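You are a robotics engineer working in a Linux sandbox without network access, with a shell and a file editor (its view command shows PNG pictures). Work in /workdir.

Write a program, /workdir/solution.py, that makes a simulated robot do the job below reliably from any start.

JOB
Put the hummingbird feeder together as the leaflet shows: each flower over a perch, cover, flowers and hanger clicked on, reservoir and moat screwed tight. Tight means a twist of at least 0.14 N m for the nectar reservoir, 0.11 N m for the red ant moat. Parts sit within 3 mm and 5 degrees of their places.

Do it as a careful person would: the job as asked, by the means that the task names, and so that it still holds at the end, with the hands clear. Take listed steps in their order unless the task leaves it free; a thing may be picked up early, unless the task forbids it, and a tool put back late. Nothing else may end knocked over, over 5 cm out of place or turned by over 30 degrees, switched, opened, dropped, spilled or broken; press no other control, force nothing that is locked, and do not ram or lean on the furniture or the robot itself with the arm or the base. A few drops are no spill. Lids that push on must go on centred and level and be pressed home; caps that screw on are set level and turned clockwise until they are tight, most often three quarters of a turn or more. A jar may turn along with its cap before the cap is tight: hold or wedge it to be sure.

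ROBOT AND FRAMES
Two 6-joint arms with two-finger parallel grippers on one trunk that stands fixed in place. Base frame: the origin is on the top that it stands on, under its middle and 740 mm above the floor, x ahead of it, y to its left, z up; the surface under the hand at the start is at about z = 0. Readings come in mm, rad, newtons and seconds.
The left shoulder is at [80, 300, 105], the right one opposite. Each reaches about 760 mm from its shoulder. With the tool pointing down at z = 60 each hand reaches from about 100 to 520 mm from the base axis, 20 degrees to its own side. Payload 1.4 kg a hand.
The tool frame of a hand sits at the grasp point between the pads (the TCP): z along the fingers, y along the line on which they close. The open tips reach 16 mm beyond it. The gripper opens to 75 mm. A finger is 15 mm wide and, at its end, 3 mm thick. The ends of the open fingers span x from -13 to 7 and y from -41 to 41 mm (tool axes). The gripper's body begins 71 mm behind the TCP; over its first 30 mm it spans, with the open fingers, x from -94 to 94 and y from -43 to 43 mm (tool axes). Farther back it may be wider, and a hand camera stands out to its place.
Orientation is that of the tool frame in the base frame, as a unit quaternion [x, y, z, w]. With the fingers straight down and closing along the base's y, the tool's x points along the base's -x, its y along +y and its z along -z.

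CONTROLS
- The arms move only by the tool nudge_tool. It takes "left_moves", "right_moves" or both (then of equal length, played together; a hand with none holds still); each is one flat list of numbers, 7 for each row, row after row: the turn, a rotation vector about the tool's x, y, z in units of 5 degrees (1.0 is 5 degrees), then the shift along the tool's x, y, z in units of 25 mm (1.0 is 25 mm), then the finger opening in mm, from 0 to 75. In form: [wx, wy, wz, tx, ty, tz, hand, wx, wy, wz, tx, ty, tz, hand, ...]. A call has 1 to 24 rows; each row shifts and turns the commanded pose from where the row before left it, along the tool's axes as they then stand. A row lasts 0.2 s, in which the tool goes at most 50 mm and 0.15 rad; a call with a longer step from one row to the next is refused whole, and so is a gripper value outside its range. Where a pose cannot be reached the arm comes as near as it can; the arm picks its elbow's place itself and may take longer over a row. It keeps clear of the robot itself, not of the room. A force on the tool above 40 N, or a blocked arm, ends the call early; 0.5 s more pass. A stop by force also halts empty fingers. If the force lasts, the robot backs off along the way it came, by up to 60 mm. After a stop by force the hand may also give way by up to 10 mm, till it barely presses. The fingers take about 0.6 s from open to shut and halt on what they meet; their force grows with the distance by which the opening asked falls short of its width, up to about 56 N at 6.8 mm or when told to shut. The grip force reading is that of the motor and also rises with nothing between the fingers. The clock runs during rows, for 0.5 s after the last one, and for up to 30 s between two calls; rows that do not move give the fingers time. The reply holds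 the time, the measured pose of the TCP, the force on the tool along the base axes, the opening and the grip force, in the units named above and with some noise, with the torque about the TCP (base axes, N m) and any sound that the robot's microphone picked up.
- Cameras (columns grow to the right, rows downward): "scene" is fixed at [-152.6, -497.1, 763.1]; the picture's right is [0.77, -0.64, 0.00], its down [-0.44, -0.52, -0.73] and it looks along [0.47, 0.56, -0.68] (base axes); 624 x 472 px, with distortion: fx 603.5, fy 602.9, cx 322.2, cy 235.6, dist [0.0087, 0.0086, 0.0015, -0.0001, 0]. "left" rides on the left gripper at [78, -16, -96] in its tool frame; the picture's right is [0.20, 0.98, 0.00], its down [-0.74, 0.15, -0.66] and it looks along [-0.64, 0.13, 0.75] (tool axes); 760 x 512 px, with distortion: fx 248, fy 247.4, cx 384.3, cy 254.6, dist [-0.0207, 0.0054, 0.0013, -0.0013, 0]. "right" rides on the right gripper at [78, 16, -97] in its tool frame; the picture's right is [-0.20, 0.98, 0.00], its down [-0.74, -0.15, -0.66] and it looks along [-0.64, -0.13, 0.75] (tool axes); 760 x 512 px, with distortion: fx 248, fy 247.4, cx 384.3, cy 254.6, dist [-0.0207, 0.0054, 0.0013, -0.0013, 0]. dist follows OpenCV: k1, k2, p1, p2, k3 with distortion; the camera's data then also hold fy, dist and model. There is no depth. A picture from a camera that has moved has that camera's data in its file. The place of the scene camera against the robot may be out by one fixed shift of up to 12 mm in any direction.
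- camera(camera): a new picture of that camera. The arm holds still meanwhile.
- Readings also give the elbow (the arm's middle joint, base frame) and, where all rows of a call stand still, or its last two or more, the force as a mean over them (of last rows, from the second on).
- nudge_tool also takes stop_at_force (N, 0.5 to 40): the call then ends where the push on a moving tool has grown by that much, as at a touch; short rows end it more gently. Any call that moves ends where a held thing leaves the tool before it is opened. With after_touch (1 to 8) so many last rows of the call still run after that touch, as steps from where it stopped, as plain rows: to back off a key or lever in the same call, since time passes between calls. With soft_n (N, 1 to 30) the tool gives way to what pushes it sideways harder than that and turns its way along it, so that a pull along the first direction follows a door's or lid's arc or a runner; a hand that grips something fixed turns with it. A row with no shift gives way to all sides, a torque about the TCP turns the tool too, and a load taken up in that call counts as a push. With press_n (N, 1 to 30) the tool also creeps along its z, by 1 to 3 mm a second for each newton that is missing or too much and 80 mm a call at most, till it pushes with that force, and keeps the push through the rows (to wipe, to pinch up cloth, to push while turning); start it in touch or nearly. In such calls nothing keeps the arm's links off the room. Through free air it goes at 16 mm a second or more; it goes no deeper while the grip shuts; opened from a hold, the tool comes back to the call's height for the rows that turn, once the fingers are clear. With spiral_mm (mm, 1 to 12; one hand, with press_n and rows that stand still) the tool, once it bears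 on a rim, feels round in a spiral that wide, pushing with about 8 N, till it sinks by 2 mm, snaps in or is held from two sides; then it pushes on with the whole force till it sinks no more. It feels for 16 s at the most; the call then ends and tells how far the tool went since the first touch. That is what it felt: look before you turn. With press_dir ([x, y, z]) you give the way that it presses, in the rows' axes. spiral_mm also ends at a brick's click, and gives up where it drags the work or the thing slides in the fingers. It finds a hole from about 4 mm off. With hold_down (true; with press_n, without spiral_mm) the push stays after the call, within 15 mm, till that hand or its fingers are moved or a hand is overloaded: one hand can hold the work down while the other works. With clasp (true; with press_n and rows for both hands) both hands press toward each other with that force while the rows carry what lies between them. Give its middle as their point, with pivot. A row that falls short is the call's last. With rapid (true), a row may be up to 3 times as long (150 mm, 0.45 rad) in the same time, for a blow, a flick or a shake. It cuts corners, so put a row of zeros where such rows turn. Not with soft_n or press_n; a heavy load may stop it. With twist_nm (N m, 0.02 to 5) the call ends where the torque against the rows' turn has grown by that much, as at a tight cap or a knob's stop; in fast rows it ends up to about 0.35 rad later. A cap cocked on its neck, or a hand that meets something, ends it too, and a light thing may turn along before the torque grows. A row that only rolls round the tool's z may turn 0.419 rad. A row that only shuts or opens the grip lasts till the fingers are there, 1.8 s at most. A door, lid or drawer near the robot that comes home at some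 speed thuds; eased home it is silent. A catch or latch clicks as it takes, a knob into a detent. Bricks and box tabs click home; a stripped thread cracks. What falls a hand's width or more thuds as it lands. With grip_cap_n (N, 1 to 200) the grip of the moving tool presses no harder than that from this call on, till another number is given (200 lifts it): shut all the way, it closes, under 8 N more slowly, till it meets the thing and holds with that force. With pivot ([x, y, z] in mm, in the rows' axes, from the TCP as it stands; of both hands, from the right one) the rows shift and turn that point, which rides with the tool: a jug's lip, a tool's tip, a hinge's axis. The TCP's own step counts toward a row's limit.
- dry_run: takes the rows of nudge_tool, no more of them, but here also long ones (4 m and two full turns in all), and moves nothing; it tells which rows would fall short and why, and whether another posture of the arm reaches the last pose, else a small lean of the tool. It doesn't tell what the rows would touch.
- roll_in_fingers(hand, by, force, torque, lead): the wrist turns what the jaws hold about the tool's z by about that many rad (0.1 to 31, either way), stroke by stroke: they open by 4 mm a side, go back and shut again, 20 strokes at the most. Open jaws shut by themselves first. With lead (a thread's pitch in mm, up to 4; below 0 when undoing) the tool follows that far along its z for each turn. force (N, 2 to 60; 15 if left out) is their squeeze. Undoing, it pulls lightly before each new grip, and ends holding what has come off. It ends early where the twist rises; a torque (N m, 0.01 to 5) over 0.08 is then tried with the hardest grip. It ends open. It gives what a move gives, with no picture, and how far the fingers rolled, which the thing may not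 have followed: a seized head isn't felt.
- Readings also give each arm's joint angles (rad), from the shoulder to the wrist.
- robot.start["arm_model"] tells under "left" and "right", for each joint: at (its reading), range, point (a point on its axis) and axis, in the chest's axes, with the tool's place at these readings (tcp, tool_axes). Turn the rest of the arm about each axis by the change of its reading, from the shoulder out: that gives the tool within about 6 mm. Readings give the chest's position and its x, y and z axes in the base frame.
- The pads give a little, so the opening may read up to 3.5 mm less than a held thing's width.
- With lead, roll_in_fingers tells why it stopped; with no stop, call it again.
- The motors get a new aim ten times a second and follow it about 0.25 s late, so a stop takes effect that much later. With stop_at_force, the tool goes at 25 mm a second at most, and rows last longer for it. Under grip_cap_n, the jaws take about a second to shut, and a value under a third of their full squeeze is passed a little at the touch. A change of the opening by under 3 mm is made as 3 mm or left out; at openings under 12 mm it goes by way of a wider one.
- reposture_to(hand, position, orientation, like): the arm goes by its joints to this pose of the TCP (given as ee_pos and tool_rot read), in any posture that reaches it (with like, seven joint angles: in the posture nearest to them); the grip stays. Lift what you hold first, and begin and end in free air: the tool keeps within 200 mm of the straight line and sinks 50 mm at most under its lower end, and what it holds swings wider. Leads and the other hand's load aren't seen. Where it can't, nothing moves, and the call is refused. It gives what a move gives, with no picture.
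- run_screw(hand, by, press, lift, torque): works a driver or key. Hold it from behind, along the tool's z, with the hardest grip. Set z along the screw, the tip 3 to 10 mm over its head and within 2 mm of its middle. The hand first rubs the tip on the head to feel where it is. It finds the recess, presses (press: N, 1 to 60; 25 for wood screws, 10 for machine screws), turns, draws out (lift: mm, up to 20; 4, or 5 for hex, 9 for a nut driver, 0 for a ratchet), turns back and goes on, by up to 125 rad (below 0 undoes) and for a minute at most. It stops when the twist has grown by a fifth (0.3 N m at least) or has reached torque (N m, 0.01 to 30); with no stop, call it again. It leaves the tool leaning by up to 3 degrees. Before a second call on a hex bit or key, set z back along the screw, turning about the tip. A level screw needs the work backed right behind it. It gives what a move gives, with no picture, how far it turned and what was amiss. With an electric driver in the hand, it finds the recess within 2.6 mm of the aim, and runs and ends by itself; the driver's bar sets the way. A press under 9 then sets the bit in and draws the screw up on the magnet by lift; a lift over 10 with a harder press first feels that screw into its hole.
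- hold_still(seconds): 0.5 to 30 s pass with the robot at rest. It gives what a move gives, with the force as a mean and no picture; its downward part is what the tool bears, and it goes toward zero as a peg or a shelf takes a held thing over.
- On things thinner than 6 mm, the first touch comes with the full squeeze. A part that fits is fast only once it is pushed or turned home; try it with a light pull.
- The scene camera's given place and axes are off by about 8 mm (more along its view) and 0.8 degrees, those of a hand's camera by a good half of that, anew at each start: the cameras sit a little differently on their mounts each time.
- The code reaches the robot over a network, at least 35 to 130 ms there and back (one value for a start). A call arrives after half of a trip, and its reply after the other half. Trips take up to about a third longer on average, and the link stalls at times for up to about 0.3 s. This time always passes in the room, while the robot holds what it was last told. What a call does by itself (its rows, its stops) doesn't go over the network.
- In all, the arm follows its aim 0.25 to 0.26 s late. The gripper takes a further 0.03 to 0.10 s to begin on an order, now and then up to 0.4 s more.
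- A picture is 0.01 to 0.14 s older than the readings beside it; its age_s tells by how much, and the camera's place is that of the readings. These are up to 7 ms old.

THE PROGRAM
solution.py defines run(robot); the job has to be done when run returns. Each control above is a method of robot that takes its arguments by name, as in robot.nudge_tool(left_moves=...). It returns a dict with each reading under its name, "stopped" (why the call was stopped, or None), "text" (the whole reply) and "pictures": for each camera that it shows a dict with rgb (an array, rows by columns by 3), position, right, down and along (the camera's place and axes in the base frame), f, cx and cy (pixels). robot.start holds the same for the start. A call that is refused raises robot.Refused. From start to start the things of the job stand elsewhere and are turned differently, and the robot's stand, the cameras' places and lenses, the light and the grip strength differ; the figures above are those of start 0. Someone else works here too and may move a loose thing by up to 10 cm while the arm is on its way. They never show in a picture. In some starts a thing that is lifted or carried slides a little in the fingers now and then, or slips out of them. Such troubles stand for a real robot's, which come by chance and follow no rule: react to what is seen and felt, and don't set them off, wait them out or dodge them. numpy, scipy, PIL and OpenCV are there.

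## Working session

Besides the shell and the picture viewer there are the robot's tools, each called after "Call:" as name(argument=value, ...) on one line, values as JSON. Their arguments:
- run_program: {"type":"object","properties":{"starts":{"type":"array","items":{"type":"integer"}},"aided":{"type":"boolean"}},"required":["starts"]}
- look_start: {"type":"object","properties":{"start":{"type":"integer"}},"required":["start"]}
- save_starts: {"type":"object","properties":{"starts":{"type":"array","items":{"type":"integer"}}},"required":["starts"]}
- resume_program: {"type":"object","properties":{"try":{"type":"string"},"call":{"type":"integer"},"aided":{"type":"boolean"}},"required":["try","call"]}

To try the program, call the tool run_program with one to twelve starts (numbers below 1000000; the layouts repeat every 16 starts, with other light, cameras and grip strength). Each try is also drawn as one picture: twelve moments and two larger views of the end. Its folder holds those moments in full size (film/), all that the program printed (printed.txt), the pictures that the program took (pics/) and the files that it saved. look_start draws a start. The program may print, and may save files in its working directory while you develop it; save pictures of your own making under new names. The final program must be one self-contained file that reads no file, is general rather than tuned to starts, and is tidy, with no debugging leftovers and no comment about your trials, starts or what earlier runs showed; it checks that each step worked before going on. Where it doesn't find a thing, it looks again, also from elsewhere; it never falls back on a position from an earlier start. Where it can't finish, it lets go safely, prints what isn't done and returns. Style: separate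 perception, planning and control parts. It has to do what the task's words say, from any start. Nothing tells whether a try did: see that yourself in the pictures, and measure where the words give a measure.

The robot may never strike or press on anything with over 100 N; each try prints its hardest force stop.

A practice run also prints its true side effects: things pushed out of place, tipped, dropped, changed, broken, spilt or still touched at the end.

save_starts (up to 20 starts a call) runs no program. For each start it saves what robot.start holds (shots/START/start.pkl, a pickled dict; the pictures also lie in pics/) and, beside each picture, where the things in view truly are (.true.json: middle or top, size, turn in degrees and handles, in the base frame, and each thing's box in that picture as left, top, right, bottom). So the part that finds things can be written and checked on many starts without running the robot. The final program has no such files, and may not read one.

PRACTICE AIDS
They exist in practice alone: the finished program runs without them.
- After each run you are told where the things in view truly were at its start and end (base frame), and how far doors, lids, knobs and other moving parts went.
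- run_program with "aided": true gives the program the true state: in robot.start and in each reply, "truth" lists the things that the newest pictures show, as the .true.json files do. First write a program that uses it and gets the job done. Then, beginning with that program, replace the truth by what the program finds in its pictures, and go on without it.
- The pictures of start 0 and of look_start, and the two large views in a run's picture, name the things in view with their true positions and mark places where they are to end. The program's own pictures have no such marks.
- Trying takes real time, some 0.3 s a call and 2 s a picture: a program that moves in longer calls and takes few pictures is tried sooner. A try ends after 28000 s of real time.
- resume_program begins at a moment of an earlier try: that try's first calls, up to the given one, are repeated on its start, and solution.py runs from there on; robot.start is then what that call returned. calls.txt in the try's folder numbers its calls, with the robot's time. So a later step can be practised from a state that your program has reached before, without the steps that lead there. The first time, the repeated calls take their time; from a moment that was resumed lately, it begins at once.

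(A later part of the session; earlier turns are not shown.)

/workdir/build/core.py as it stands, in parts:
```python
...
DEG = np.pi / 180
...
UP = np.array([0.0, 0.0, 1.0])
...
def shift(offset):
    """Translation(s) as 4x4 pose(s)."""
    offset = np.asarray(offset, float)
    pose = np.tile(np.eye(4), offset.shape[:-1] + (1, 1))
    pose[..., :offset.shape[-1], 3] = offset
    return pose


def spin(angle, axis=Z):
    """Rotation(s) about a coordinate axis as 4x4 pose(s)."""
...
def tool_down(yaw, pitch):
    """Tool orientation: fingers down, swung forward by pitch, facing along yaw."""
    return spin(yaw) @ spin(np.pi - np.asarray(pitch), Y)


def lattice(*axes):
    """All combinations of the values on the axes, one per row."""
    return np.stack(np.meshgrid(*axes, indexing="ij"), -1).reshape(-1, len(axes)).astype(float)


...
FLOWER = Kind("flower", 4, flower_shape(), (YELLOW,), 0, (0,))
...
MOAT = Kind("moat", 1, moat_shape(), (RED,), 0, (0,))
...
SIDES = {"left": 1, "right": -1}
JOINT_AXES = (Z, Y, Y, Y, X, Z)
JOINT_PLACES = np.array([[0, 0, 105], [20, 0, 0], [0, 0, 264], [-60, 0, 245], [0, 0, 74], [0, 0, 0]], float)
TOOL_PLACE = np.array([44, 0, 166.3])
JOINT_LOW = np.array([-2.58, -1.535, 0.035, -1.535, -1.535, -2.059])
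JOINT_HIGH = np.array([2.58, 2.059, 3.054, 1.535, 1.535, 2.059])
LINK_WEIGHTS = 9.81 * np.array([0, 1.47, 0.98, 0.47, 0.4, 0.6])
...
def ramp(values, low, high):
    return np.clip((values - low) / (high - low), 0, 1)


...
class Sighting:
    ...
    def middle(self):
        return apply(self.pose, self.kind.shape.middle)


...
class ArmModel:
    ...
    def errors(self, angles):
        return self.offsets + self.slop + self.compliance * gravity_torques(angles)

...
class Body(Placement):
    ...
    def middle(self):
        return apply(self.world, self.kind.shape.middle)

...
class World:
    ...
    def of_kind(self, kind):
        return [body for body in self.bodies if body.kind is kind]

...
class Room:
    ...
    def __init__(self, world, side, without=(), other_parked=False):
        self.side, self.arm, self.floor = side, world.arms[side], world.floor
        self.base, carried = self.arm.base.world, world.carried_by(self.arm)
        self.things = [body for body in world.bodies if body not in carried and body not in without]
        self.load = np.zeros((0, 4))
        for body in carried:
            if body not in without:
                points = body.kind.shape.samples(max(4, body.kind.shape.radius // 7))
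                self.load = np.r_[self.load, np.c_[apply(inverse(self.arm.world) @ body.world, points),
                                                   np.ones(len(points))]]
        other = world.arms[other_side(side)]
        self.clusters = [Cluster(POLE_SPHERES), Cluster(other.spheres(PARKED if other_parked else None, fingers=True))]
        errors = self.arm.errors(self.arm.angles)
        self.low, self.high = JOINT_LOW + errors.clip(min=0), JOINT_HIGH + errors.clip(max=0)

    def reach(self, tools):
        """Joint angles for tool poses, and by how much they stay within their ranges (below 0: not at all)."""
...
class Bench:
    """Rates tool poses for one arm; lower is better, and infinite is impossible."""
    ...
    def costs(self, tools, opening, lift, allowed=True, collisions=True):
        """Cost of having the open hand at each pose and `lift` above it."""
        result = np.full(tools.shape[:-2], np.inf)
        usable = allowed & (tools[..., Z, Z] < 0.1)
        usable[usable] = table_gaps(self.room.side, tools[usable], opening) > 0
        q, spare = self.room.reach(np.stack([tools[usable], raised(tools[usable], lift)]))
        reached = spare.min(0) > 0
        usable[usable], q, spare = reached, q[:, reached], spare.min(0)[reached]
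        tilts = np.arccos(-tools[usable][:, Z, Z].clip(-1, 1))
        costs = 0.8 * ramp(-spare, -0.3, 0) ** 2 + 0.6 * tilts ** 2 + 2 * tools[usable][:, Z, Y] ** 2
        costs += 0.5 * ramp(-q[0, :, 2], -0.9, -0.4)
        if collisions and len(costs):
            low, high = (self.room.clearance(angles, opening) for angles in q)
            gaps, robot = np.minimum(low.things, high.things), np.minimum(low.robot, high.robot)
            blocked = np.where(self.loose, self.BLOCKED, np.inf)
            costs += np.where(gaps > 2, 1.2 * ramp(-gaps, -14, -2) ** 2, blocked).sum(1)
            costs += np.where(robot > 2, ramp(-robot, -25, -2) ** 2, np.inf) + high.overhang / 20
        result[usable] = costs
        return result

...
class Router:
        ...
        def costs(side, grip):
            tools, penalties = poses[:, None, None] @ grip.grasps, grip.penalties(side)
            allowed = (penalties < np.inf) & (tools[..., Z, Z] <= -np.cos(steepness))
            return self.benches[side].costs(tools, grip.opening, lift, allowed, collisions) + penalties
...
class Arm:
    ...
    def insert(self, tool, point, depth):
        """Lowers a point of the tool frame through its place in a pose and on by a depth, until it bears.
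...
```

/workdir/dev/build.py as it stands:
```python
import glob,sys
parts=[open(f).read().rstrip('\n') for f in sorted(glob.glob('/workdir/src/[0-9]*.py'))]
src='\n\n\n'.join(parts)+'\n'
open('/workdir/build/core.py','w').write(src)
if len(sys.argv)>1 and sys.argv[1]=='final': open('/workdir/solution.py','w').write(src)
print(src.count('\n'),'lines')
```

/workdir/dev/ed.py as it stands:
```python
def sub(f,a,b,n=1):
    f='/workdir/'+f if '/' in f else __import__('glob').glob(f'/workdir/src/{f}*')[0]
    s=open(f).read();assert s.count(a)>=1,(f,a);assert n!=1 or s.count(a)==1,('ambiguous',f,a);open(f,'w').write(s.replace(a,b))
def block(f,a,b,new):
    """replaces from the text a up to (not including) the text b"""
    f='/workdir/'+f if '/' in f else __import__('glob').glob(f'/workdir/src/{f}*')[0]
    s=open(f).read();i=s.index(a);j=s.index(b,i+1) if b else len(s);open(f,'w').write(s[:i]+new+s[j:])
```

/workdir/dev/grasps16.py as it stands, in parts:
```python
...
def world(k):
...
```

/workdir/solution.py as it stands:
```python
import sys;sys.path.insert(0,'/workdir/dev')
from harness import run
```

```bash
cd /workdir/dev; python3 - <<'E'
from ed import *
sub('30','JOINT_LOW = np.array([-2.58, -1.535, 0.035, -1.535, -1.535, -2.059])','JOINT_LOW = np.array([-2.58, -1.535, 0.035, -1.535, -1.535, -2.059])\nSTRAIGHTEST = 35 * DEG  # with the elbow any straighter, the arm no longer follows its aim well')
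sub('60','''        self.low, self.high = JOINT_LOW + errors.clip(min=0), JOINT_HIGH + errors.clip(max=0)
''','''        self.low, self.high = JOINT_LOW + errors.clip(min=0), JOINT_HIGH + errors.clip(max=0)
        self.low[ELBOW] = STRAIGHTEST + errors[ELBOW]
''')
sub('30','JOINT_AXES = (Z, Y, Y, Y, X, Z)\n','JOINT_AXES = (Z, Y, Y, Y, X, Z)\nELBOW = 2\n')
sub('65','ramp(-q[0, :, 2], -0.9, -0.4)','ramp(-q[0, :, ELBOW], -1, -0.6)')
E
cd ..; python3 dev/build.py; export OMP_NUM_THREADS=1; cat > /tmp/c.py <<'E'
import sys;sys.path.insert(0,'/workdir/dev')
from grasps16 import *
for k,kind,vs in((11,FLOWER,((18.5,4.5,14,42),)),(14,MOAT,((20,3,12,68),(20,4,14,64))),(11,MOAT,((20,3,12,68),))):
  w=world(k);b=max(w.of_kind(kind),key=lambda b:b.middle[0]);B=Bench(w,'right',b)
  for h,x,z,op in vs:
   for lift in(32,0):
    P=lattice(np.arange(-40,50,2),np.arange(48,72,1),np.arange(-57,58,3))
    T=shift(b.middle*[1,1,0]+h*UP)@tool_down(P[:,0]*DEG,P[:,1]*DEG)@spin(P[:,2]*DEG)@shift([-x,0,-z])
    c=B.costs(T,op,lift)<14;t=np.arcsin(abs(T[:,2,1]))/DEG
    for lim in(10,20,28,32,36):
        s=c&(t<lim)
        if s.any(): print(k,kind.name,h,x,z,op,'lift',lift,'tilt<',lim,s.sum(),P[s].min(0),P[s].max(0),np.median(P[s],0))
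E
python3 /tmp/c.py; grep -n "hanger" runs/050_start9/log.txt | grep 'pick\|SETB\|take(' | cut -c1-170 | head
```

```text
2869 lines
11 flower 18.5 4.5 14 42 lift 32 tilt< 28 32 [-22.  58.  27.] [-8. 62. 33.] [-12.   60.5  30. ]
11 flower 18.5 4.5 14 42 lift 32 tilt< 32 123 [-22.  57. -39.] [24. 64. 39.] [-12.  61.  33.]
11 flower 18.5 4.5 14 42 lift 32 tilt< 36 289 [-22.  56. -45.] [32. 66. 45.] [-10.  60.  36.]
11 flower 18.5 4.5 14 42 lift 0 tilt< 20 1 [-14.  59.  21.] [-14.  59.  21.] [-14.  59.  21.]
11 flower 18.5 4.5 14 42 lift 0 tilt< 28 103 [-24.  56. -33.] [30. 62. 33.] [-12.  59.  30.]
11 flower 18.5 4.5 14 42 lift 0 tilt< 32 286 [-24.  55. -39.] [34. 64. 39.] [-10.  59.  33.]
11 flower 18.5 4.5 14 42 lift 0 tilt< 36 575 [-24.  55. -45.] [38. 66. 45.] [-8. 58. 33.]
14 moat 20 3 12 68 lift 32 tilt< 10 226 [-14.  53. -12.] [28. 56. 12.] [14. 55.  6.]
14 moat 20 3 12 68 lift 32 tilt< 20 787 [-16.  52. -24.] [38. 59. 24.] [10. 55. 12.]
14 moat 20 3 12 68 lift 32 tilt< 28 1070 [-16.  52. -30.] [38. 60. 30.] [10. 55. 15.]
14 moat 20 3 12 68 lift 32 tilt< 32 1070 [-16.  52. -30.] [38. 60. 30.] [10. 55. 15.]
14 moat 20 3 12 68 lift 32 tilt< 36 1070 [-16.  52. -30.] [38. 60. 30.] [10. 55. 15.]
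14 moat 20 3 12 68 lift 0 tilt< 10 600 [-18.  51. -12.] [36. 56. 12.] [12. 54.  3.]
14 moat 20 3 12 68 lift 0 tilt< 20 1532 [-18.  50. -24.] [42. 59. 24.] [12. 54.  9.]
14 moat 20 3 12 68 lift 0 tilt< 28 1989 [-18.  50. -30.] [44. 60. 30.] [12. 54. 12.]
14 moat 20 3 12 68 lift 0 tilt< 32 1989 [-18.  50. -30.] [44. 60. 30.] [12. 54. 12.]
14 moat 20 3 12 68 lift 0 tilt< 36 1989 [-18.  50. -30.] [44. 60. 30.] [12. 54. 12.]
14 moat 20 4 14 64 lift 32 tilt< 10 351 [-16.  53. -12.] [32. 57. 12.] [12. 55.  3.]
14 moat 20 4 14 64 lift 32 tilt< 20 1081 [-18.  52. -24.] [40. 60. 24.] [10. 55. 12.]
14 moat 20 4 14 64 lift 32 tilt< 28 2115 [-18.  51. -36.] [46. 63. 36.] [10. 55. 15.]
14 moat 20 4 14 64 lift 32 tilt< 32 2170 [-18.  51. -36.] [46. 63. 36.] [10. 55. 15.]
14 moat 20 4 14 64 lift 32 tilt< 36 2170 [-18.  51. -36.] [46. 63. 36.] [10. 55. 15.]
14 moat 20 4 14 64 lift 0 tilt< 10 769 [-18.  51. -12.] [38. 57. 12.] [12. 54.  3.]
14 moat 20 4 14 64 lift 0 tilt< 20 1906 [-18.  50. -24.] [46. 60. 24.] [12. 54.  9.]
14 moat 20 4 14 64 lift 0 tilt< 28 3347 [-18.  49. -36.] [48. 63. 36.] [12. 54. 12.]
14 moat 20 4 14 64 lift 0 tilt< 32 3433 [-18.  49. -39.] [48. 63. 39.] [12. 54. 12.]
14 moat 20 4 14 64 lift 0 tilt< 36 3433 [-18.  49. -39.] [48. 63. 39.] [12. 54. 12.]
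11 moat 20 3 12 68 lift 32 tilt< 10 688 [-16.  51. -12.] [26. 56. 12.] [ 4. 54.  0.]
11 moat 20 3 12 68 lift 32 tilt< 20 1529 [-18.  50. -24.] [34. 59. 24.] [ 4. 54.  3.]
11 moat 20 3 12 68 lift 32 tilt< 28 1932 [-40.  50. -30.] [36. 60. 30.] [ 6. 54.  6.]
11 moat 20 3 12 68 lift 32 tilt< 32 1932 [-40.  50. -30.] [36. 60. 30.] [ 6. 54.  6.]
11 moat 20 3 12 68 lift 32 tilt< 36 1932 [-40.  50. -30.] [36. 60. 30.] [ 6. 54.  6.]
11 moat 20 3 12 68 lift 0 tilt< 10 1138 [-20.  49. -12.] [32. 56. 12.] [ 4. 53.  0.]
11 moat 20 3 12 68 lift 0 tilt< 20 2430 [-40.  48. -27.] [38. 59. 27.] [ 6. 53.  0.]
11 moat 20 3 12 68 lift 0 tilt< 28 3054 [-40.  48. -30.] [40. 60. 30.] [ 6. 53.  3.]
11 moat 20 3 12 68 lift 0 tilt< 32 3054 [-40.  48. -30.] [40. 60. 30.] [ 6. 53.  3.]
11 moat 20 3 12 68 lift 0 tilt< 36 3054 [-40.  48. -30.] [40. 60. 30.] [ 6. 53.  3.]
935: 629   1326 take(hanger@[629. 421.   9.] [left tilt32 at[602. 439.  24.] c9.4 b[] gNone])
947: 635   1345   SETBACK the hanger didn't show plainly
951: 635   1345 take(hanger@[629. 422.   9.] [left tilt49 at[599. 446.  19.] c9.8 b[] gNone])
978: 652   1383 take(hanger@[ 293. -121.    9.] [right tilt33 at[ 286. -110.   21.] c1.9 b[] gNone])
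996: 661   1405 take(hanger@[ 294. -124.    9.] [right tilt33 at[ 287. -113.   21.] c1.9 b[] gNone])
1036: 687   1447 take(hanger@[326.  73. 229.] [right tilt59 at[318.  69. 216.] c2.6 b[] gNone])
1049: 695   1468  SETBACK the fingers missed the hanger
```

```bash
cd /workdir; ls; wc -l src/*; ls dev; ls tries | tail -20
```

```text
build
dev
lay.py
map.py
pics
runs
shots
solution.py
src
start0
    20 src/00_head.py
   205 src/10_geometry.py
   106 src/20_shapes.py
   142 src/30_kinematics.py
   157 src/40_edges.py
   255 src/45_search.py
   218 src/50_filter.py
   409 src/55_world.py
   199 src/60_room.py
   378 src/65_grasps.py
   261 src/70_control.py
   497 src/80_task.py
  2847 total
__pycache__
ba.py
base0.py
build.py
calib.py
data.py
ed.py
eng.py
errm.py
exp_jitter.py
fitfing.py
grasps16.py
harness.py
kin0.py
lg.sh
lib1.py
lib2.py
limit.json
mock.py
post.py
prof.py
reach.py
replay.py
shapes.py
sheet.py
show.py
solution_harness.py
tape.pyls: cannot access 'tries': No such file or directory
```

```bash
cd /workdir; cat src/80_task.py
```

```text
# ======================================================================================
# The task: looking, handling parts, and the steps of the leaflet
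# ======================================================================================

# Postures for a first look round: the arm's turn inward, the hand's reach and height, its pitch and its turn inward.
SURVEY = ((12, 230, 200, 20, -45), (0, 270, 250, 38, 0), (48, 250, 220, 28, 12), (58, 190, 160, 5, 35),
          (25, 190, 150, 12, -80), (0, 205, 185, 15, 0))
JUST_GRASPED = np.array([0.02, 0.03, 0.04, 1.2, 0.3, 0.8])
JUST_LET_GO = np.array([0.04, 0.04, 0.06, 1.5, 1.5, 2])
SEATED = np.array([0.005, 0.005, 0.02, 0.25, 0.25, 0.3])
SNUG_TWIST, TIGHT_TWIST = 0.22, 0.3  # as read at the wrist, friction included


class Scout:
    """Moves the hands' cameras to where they are needed."""

    def __init__(self, rig):
        self.rig, self.world, self.arms = rig, rig.world, rig.arms

    def park(self, side):
        arm = self.arms[side]
        if norm((arm.model.angles - PARKED) * JOINT_REACH) > 30:
            arm.travel(PARKED)

    def survey(self):
        for side, arm in self.arms.items():
            for pan, reach, height, pitch, yaw in SURVEY:
                inward = -SIDES[side] * DEG
                if arm.travel(backward(spin(pan * inward) @ shift([reach, 0, height])
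                                       @ tool_down(yaw * inward, pitch * DEG))):
                    self.rig.look(side)
        self.rig.look("scene")
        for _ in range(6):
            if self.world.missing():
                self.search(self.world.missing())

    def look_at(self, points, weights, distances, subjects=(), shunned=(), sides=SIDES):
        """Takes a picture of some points with a free hand. Returns its side, or None if no hand can."""
        options = [(value, side, q) for side in sides if not self.arms[side].held
                   for value, q in viewpoints(self.world, side, points, weights, distances, subjects, shunned)]
        for _, side, q in sorted(options, key=lambda option: -option[0]):
            if self.arms[side].travel(q):
                self.rig.look(side)
                return side
        return None

    def look_at_part(self, body, shunned=(), sides=SIDES):
        points = apply(body.world, body.kind.shape.samples(body.kind.shape.radius // 2))
        nearest = 110 + 1.2 * min(body.kind.shape.radius, 100)
        return self.look_at(points, np.ones(len(points)), (nearest, 2.2 * nearest), [body], shunned, sides)

    def make_out(self, body):
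        """Looks at a thing from up to three places until it shows plainly. Tells whether it did."""
        tried = []
        for _ in range(3):
            side = self.look_at_part(body, tried)
            if body not in self.world.bodies or side is None:
                return False
            if body.seen and body.confirmed and body.turn_known:
                return True
            tried.append(self.world.cameras[side].world[:3, 3])
        return False

    def search(self, kinds):
        """Looks for things of these kinds where one was glimpsed, or else where no camera has looked yet."""
        lead = next((body for body in self.world.bodies if body.kind in kinds and not body.confirmed), None)
        if lead is None:
            self.look_at(self.world.floor.places, self.world.floor.interest, (230, 480))
        elif not self.make_out(lead) and lead in self.world.bodies and lead.kind is not LEAFLET:
            self.world.dismiss(lead)

    def find(self, kind):
        """The parts of a kind that lie about. Searches until there is one."""
        for _ in range(6):
            found = [body for body in self.world.of_kind(kind) if body.confirmed and not body.parent]
            if found:
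                return found
            self.search([kind])
        raise Setback(f"no {kind.name} in sight")


class Handler:
    """Takes parts, carries them and puts them down."""

    def __init__(self, rig, scout):
        self.rig, self.world, self.arms, self.scout = rig, rig.world, rig.arms, scout
        self.failed_grasps = []

    def free_hands(self, but, keep_clear):
        """Puts down what a hand holds, unless it is of one kind, and opens fingers that were left shut."""
        for arm in self.arms.values():
            if arm.held and arm.held.kind is not but:
                self.stow(arm.held, keep_clear)
            elif not arm.held and arm.opening == 0:
                self.let_go(arm, min(arm.model.width + 20, 75))

    def let_go(self, arm, opening):
        arm.open(opening)
        arm.withdraw()
        self.rig.look(arm.side)

    def approach(self, body, move, hover):
        """Brings the open fingers round a part, with a look on the way. Returns the tool pose."""
        arm, grip, planned = self.arms[move.side], move.grip, body.world
        self.scout.park(other_side(move.side))
        arm.opening = grip.opening
        arm.travel_to(hover)
        self.rig.look(move.side)
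        if body not in self.world.bodies:
            raise Setback(f"the {body.kind.name} isn't where it was")
        if not (body.seen and body.turn_known) and (body.root is body or body.absent):
            self.failed_grasps.append(move)
            if not self.scout.make_out(body) and body in self.world.bodies and not body.parent:
                self.world.dismiss(body)
            raise Setback(f"the {body.kind.name} didn't show plainly")
        motion = nearest_equivalent(body.world, planned, body.kind.period) @ inverse(planned)
        tool = motion @ move.tool
        if not alike(tool, move.tool, 20, 12 * DEG) or not is_clear(self.world, move.side, body, tool, grip.opening):
            raise Setback(f"the {body.kind.name} lies otherwise than was thought")
        if not alike(motion @ hover, arm.tool, 3, 3 * DEG):
            arm.glide(motion @ hover)
        arm.glide(tool)
        arm.settle(tool, grip.point, 1.2)
        return tool

    def take(self, body, move):
        arm, grip = self.arms[move.side], move.grip
        tool = self.approach(body, move, raised(move.tool, move.lift))
        if not arm.close(grip):
            self.failed_grasps.append(move)
            raise Setback(f"the fingers missed the {body.kind.name}")
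        pose = inverse(arm.tool) @ body.world
        pose[Y, 3] -= apply(pose, grip.height * UP)[Y]
        body.unsettled, body.grip = False, grip
        body.anchor(arm.model, arm.tool @ pose, JUST_GRASPED)
        arm.glide(raised(tool, move.lift))
        self.rig.look(move.side)

    def bring(self, body, goals, fixed=()):
        """Gets a part into a hand that can set it on one of its goals. Returns that move."""
        for _ in range(12):
            if body not in self.world.bodies:
                raise Setback(f"the {body.kind.name} isn't where it was")
            router, held = Router(self.world, body, goals, fixed), isinstance(body.parent, ArmModel)
            move = router.place() if held else router.pick(self.failed_grasps)
            if move is None:
                raise Setback(f"no way to move the {body.kind.name}")
            if held and move.goal is not None:
                return move
            if held:
                self.set_down(body, move)
            elif move.blockers:
                self.stow(move.blockers[0], [*goals.keep_clear, (body.middle, body.kind.shape.radius + 70)],
                          (*fixed, body))
            else:
                self.take(body, move)
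        raise Setback(f"the {body.kind.name} doesn't get nearer to its place")

    def set_down(self, body, move):
        arm, pose, opening = self.arms[move.side], resting(body.kind, move.tool @ body.pose), body.grip.opening
        self.scout.park(other_side(move.side))
        arm.travel_to(raised(move.tool, move.lift))
        self.rig.look(move.side)
        pose = nearest_equivalent(pose, move.tool @ body.pose, body.kind.period)
        tool = off_table(move.side, pose @ inverse(body.pose), opening)
        if crowding(self.world, body, pose, 3) or not is_clear(self.world, move.side, body, tool, arm.model.width):
            raise Setback(f"the place for the {body.kind.name} isn't free")
        arm.glide(raised(tool, 4))
        arm.ease(raised(tool, arm.lower(tool)))
        body.anchor(None, pose, ON_TABLE + GLIDE)
        self.let_go(arm, opening)

    def stow(self, body, keep_clear, fixed=()):
        """Puts a part out of the way. keep_clear lists circles (centre, radius)."""
        poses = free_poses(self.world, body, keep_clear, 6)
        if len(fixed) > 3 or not len(poses):
            raise Setback(f"no room to put the {body.kind.name} aside")
        self.set_down(body, self.bring(body, Goals(poses, keep_clear=keep_clear), fixed))


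@dataclass(frozen=True, eq=False)
class Step:
    """A step of the leaflet: how the parts of a kind go onto their host."""
    kind: Kind
    host: Kind
    seat: tuple           # where its foot ends in the host's frame; four of a kind sit a quarter turn apart
    entry: float          # the height over the seat at which it meets its host
    rest: float           # the height at which it rests until it is pressed or screwed down
    steepness: float      # the most that the tool may lean as it is put on, in degrees
    period: float = 0     # the turn that is as good as none; 0 if any turn will do
    push: float = 0       # the hardest press
    clicks: bool = False
    lead: float = 0       # the pitch of its thread

    @property
    def seats(self):
        return spin(np.arange(self.kind.count) * QUARTER) @ shift(self.seat)

    @property
    def engaged(self):
        """The height under which it can't be standing on the rim."""
        return (self.entry + self.rest) / 2

    def seat_of(self, body):
        """The seat that a part on its host is nearest to, in the host's frame."""
        return self.seats[norm(self.seats[:, :3, 3] - body.pose[:3, 3]).argmin()]


STEPS = (
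    Step(BAFFLE, BASIN, (0, 0, 4.3), entry=15.5, rest=0, steepness=40, push=5),
    Step(COVER, BASIN, (0, 0, 19), entry=7, rest=1.5, steepness=30, period=QUARTER, push=35, clicks=True),
    Step(PERCH, BASIN, (PEG_RADIUS, 0, 4.3), entry=16.5, rest=0, steepness=40, period=2 * np.pi, push=14),
    Step(FLOWER, COVER, (SPIGOT_RADIUS, 0, 11), entry=10.5, rest=3, steepness=30, push=32, clicks=True),
    Step(RESERVOIR, COVER, (0, 0, 13.4), entry=15.5, rest=5.3, steepness=100, lead=2.75),
    Step(MOAT, RESERVOIR, (0, 0, 137), entry=11.5, rest=4, steepness=45, lead=1.33),
    Step(HANGER, MOAT, (0, 0, 28), entry=11.5, rest=1.5, steepness=100, push=29, clicks=True))


class Defeat(Exception):
    """A step keeps going wrong."""


class Job:
    """Works through the leaflet."""

    def __init__(self, robot):
        self.rig = Rig(robot)
        self.world, self.arms = self.rig.world, self.rig.arms
        self.scout = Scout(self.rig)
        self.handler = Handler(self.rig, self.scout)
        self.site, self.surveyed, self.reviewed = None, False, False

    def run(self):
        try:
            self.persist(self.look_round)
            self.persist(self.place_basin)
            for step in STEPS:
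                self.persist(self.advance, step)
            self.persist(self.review)
            print("The feeder is put together.")
        except Defeat as reason:
            left = [step.kind.name for step in STEPS if not self.is_done(step)]
            print(f"Giving up: {reason}. Not done: {', '.join(left) or 'the last check'}.")
        self.stand_down()

    def persist(self, action, *arguments, patience=16):
        """Repeats an action until it reports that it is done."""
        reason = "no progress"
        for _ in range(3 * patience):
            try:
                if action(*arguments):
                    return
            except Setback as setback:
                print(f"Trying again: {setback}.")
                reason, patience = setback, patience - 1
                if not patience:
                    break
        raise Defeat(reason)

    @property
    def keep_clear(self):
        centre = self.world.feeder.world if self.world.feeder else self.site
        return [] if centre is None else [(centre[:3, 3], FEEDER_RADIUS + 15)]

    def stand_down(self):
        """Leaves both hands empty, open and away from the work."""
        for _ in range(4):
            try:
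                self.handler.free_hands(None, self.keep_clear)
                for side in SIDES:
                    self.scout.park(side)
                return
            except Setback as setback:
                print(f"Trying again: {setback}.")
        print("The hands couldn't be cleared.")

    def look_round(self):
        if not self.surveyed:
            self.scout.survey()
            self.surveyed = True
        return True

    def place_basin(self):
        """Stands the basin where both arms can work on it."""
        if not self.world.feeder:
            self.handler.free_hands(BASIN, self.keep_clear)
            basin = self.in_hand() or self.scout.find(BASIN)[0]
            if self.site is None:
                self.site = choose_site(self.world, basin)
            self.handler.set_down(basin, self.handler.bring(basin, Goals(self.site[None], keep_clear=self.keep_clear)))
            if basin.seen and norm((basin.world - self.site)[:3, 3]) < 20:
                self.world.feeder = basin
        return bool(self.world.feeder)

    # The steps

    def in_hand(self):
        return next((arm.held for arm in self.arms.values() if arm.held), None)

    def on_feeder(self, kind):
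        return [body for body in self.world.of_kind(kind) if isinstance(body.parent, Body)]

    def host_of(self, step):
        return self.world.feeder if step.host is BASIN else self.on_feeder(step.host)[0]

    def is_done(self, step):
        return sum(body.fast and not body.unsettled for body in self.on_feeder(step.kind)) == step.kind.count

    def advance(self, step):
        """Does the next thing that a step needs. Tells whether the step is done."""
        if self.is_done(step):
            return True
        self.handler.free_hands(step.kind, self.keep_clear)
        body = self.in_hand() or next((body for body in self.on_feeder(step.kind) if body.unsettled or not body.fast),
                                      None)
        if body is None or body is self.in_hand() or body.unsettled and not self.examine(step, body):
            seats, goals = self.goals_for(step)
            body = body or self.choose(step, goals)
            move = self.handler.bring(body, goals)
            self.put_on(step, body, move, seats[move.goal])
        elif step.lead and not body.fast:
            self.screw(step, body)
        elif not body.fast:
            self.press_again(step, body)
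        return False

    def goals_for(self, step):
        """The step's free seats in the host's frame, and the same as goals for the planner."""
        taken = [body.pose[:3, 3] for body in self.on_feeder(step.kind) if not body.unsettled]
        seats = np.array([seat for seat in step.seats if all(norm(seat[:3, 3] - place) > 20 for place in taken)])
        costs = 0.0
        if step.kind is HANGER:
            seats = seats @ spin(BEARINGS)
            costs = press_costs(self.world, HANGER, self.host_of(step).world @ seats)
        return seats, Goals(raised(self.host_of(step).world @ seats, step.rest), costs, step.entry - step.rest + 16,
                            step.steepness * DEG, self.keep_clear)

    def choose(self, step, goals):
        """The loose part of the step's kind that is easiest to bring."""
        def cost(body):
            move = Router(self.world, body, goals).pick(self.handler.failed_grasps)
            return move.cost if move else np.inf
        found = self.scout.find(step.kind)
        return min(found, key=cost) if len(found) > 1 else found[0]

    def put_on(self, step, body, move, seat):
        """Lines the part in the hand up with its seat, lowers it, presses it if it can, and lets it go."""
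        arm, host, other = self.arms[move.side], self.host_of(step), other_side(move.side)
        cameras = [move.side]

        def tool_at(height):
            pose = nearest_equivalent(host.world @ seat, move.tool @ body.pose, step.period)
            return raised(pose, height) @ inverse(body.pose)
        self.scout.park(other)
        arm.travel_to(raised(move.tool, move.lift))
        self.rig.look(move.side)
        for attempt in range(4):
            if other not in cameras and (attempt or step.kind.count == 1 and step.kind is not BAFFLE
                                         or self.world.uncertainty(body, host) > 0.9):
                cameras += filter(None, [self.scout.look_at_part(body, sides=[other])])
            for _ in range(3):
                tool, foot = tool_at(step.entry), body.pose[:3, 3]
                if not alike(tool_at(step.rest), move.tool, 20, 12 * DEG) or not is_clear(
                        self.world, move.side, body, tool_at(step.rest), arm.model.width):
                    raise Setback(f"the {body.kind.name} or the feeder has shifted")
                if alike(raised(tool, 7), arm.tool, 3, 2.5 * DEG):
                    break
                arm.hover(tool, foot, 7)
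                for camera in cameras:
                    self.rig.look(camera)
            tool = tool_at(step.rest)
            height = step.rest + arm.insert(tool_at(step.entry), body.pose[:3, 3], step.entry - step.rest)
            if height < step.engaged:
                break
            arm.glide(raised(arm.tool, step.entry + 12 - height), 30)
            self.rig.look(move.side)
        else:
            self.handler.stow(body, self.keep_clear)
            raise Setback(f"the {body.kind.name} wouldn't go onto its seat")
        if step.push and tool[Z, Z] < -np.cos(46 * DEG):
            self.press(step, arm, body, tool, body.grip)
            height = 0 if body.fast else min(height, step.rest)
        arm.ease(tool_at(height))
        pose = tool_at(max(height, 0)) @ body.pose
        body.unsettled = True
        body.anchor(host, pose, JUST_LET_GO)
        self.handler.let_go(arm, body.grip.opening)

    def press(self, step, arm, body, tool, grip):
        """Presses harder and harder, until the part clicks or the step's limit is reached."""
        self.rig.heard = ""
        for force in np.arange(5, step.push + 1, 3):
            arm.bear(force, tool, grip.point)
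            if step.clicks and "snap" in self.rig.heard:
                body.fast = True
                break

    def examine(self, step, body):
        """Measures a part that was let go on the feeder. Tells whether it is on a seat."""
        if not body.seen and not self.scout.make_out(body) and body.absent:
            self.world.forget(body)
            raise Setback(f"the {body.kind.name} is no longer on the feeder")
        seat = nearest_equivalent(step.seat_of(body), body.pose, step.period)
        misfit = inverse(seat) @ body.pose
        sideways, height, turn = norm(misfit[:2, 3]), misfit[Z, 3], heading(misfit)
        if step.lead:
            body.fast &= height < max(2, step.lead)
        elif not step.clicks:
            body.fast = height < 2.4 and abs(turn) < 3 * DEG
        if not body.fast and (sideways > 2.5 or height > step.engaged):
            return False
        body.unsettled = False
        body.anchor(body.parent, body.parent.world @ raised(seat, 0 if body.fast else max(height, 0)) @ spin(turn),
                    SEATED if body.fast else 3 * SEATED)
        return True

    def grasp_on_top(self, body, move):
        """Brings the open fingers round a part on the feeder. Returns the tool pose."""
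        if move is None:
            raise Setback(f"no way to get at the {body.kind.name} from above")
        hover = way_out(Room(self.world, move.side, other_parked=True), move.tool, move.grip.opening, 40)
        return self.handler.approach(body, move, hover)

    def press_again(self, step, body):
        """Takes a part that sits on its seat from above, sets it straight and presses it home."""
        move, grip = plan_press(self.world, body), TOP_GRIPS[body.kind]
        tool = self.grasp_on_top(body, move)
        arm = self.arms[move.side]
        if not arm.close(grip):
            raise Setback(f"the fingers missed the {body.kind.name}")
        turn = heading(inverse(body.pose) @ nearest_equivalent(step.seat_of(body), body.pose, step.period))
        tool = turned(tool, turn, body.world[:3, 3])
        arm.ease(tool)
        self.press(step, arm, body, tool, grip)
        arm.ease(raised(tool, -step.rest * body.fast))
        body.unsettled = True
        body.anchor(body.parent, body.world @ spin(turn), JUST_LET_GO)
        self.handler.let_go(arm, grip.opening)

    def screw(self, step, body):
        """Turns a part clockwise, stroke by stroke, until it is tight.

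        The hand presses the feeder onto the table, whose friction then holds it against the twist.
        """
        (centre, radius), = self.keep_clear
        for thing in filter(is_loose, list(self.world.bodies)):
            if norm(apply(thing.world, thing.kind.shape.vertices)[:, :2] - centre[:2]).min() < radius - 8:
                self.handler.stow(thing, self.keep_clear)
        (move, arc), grip = plan_stroke(self.world, body), TOP_GRIPS[body.kind]
        tool = self.grasp_on_top(body, move)
        arm, grasp, point = self.arms[move.side], inverse(body.world) @ tool, grip.point
        parts, snug = int(np.ceil(arc / (35 * DEG))), False
        for _ in range(int((step.rest / step.lead + 2) * 2 * np.pi / arc) + 1):
            if not arm.close(grip):
                raise Setback(f"the fingers missed the {body.kind.name}")
            axis, swept, along = body.world[:3, 3], 0, 0
            arm.bear(4, tool, point)
            while swept < arc - 1e-6 and not body.fast:
                arm.bear(7 if snug else 4, turned(tool, -swept, axis), point, -arc / parts, 0 if snug else step.lead)
                body.fast = snug and arm.twist > TIGHT_TWIST
                swept, along = swept + arc / parts, along + arc / parts * (snug + (arm.twist > SNUG_TWIST)) / 2
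                snug = arm.twist > SNUG_TWIST
            arm.bear(0, turned(tool, -swept, axis), point)
            self.note_stroke(step, body, swept - along, along)
            if body.fast:
                body.unsettled = True
                body.anchor(body.parent, body.world, JUST_LET_GO)
                self.handler.let_go(arm, grip.opening)
                self.scout.look_at_part(body)
                return
            arm.open(grip.opening)
            self.rig.look(move.side)
            tool = nearest_equivalent(body.world, tool @ inverse(grasp), 0) @ grasp
            arm.swing(tool, swept, body.world[:3, 3])
            arm.settle(tool, point, 2.5)
        raise Setback(f"the {body.kind.name} doesn't get tight")

    def note_stroke(self, step, body, screwed, along):
        """Expects the part to have gone down its thread, and the feeder to have turned along."""
        sunk = min(screwed * step.lead / (2 * np.pi), max(body.pose[Z, 3] - step.seat[Z], 0))
        body.anchor(body.parent, raised(body.world, -sunk), 2 * SEATED)
        feeder = self.world.feeder
        feeder.anchor(None, feeder.world @ spin(-along), ON_TABLE + [0, 0, 0.03 + min(along, 0.2), 3, 3, 0])

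    def review(self):
        """Measures once more how the perches stand, since only friction holds them."""
        step = next(step for step in STEPS if step.kind is PERCH)
        if not self.reviewed:
            self.reviewed = True
            for body in self.on_feeder(PERCH):
                body.unsettled, body.seen = True, False
                body.anchor(body.parent, body.world, SEATED + [0, 0, 0.06, 0, 0, 1])
        return self.advance(step)


def run(robot):
    Job(robot).run()
```

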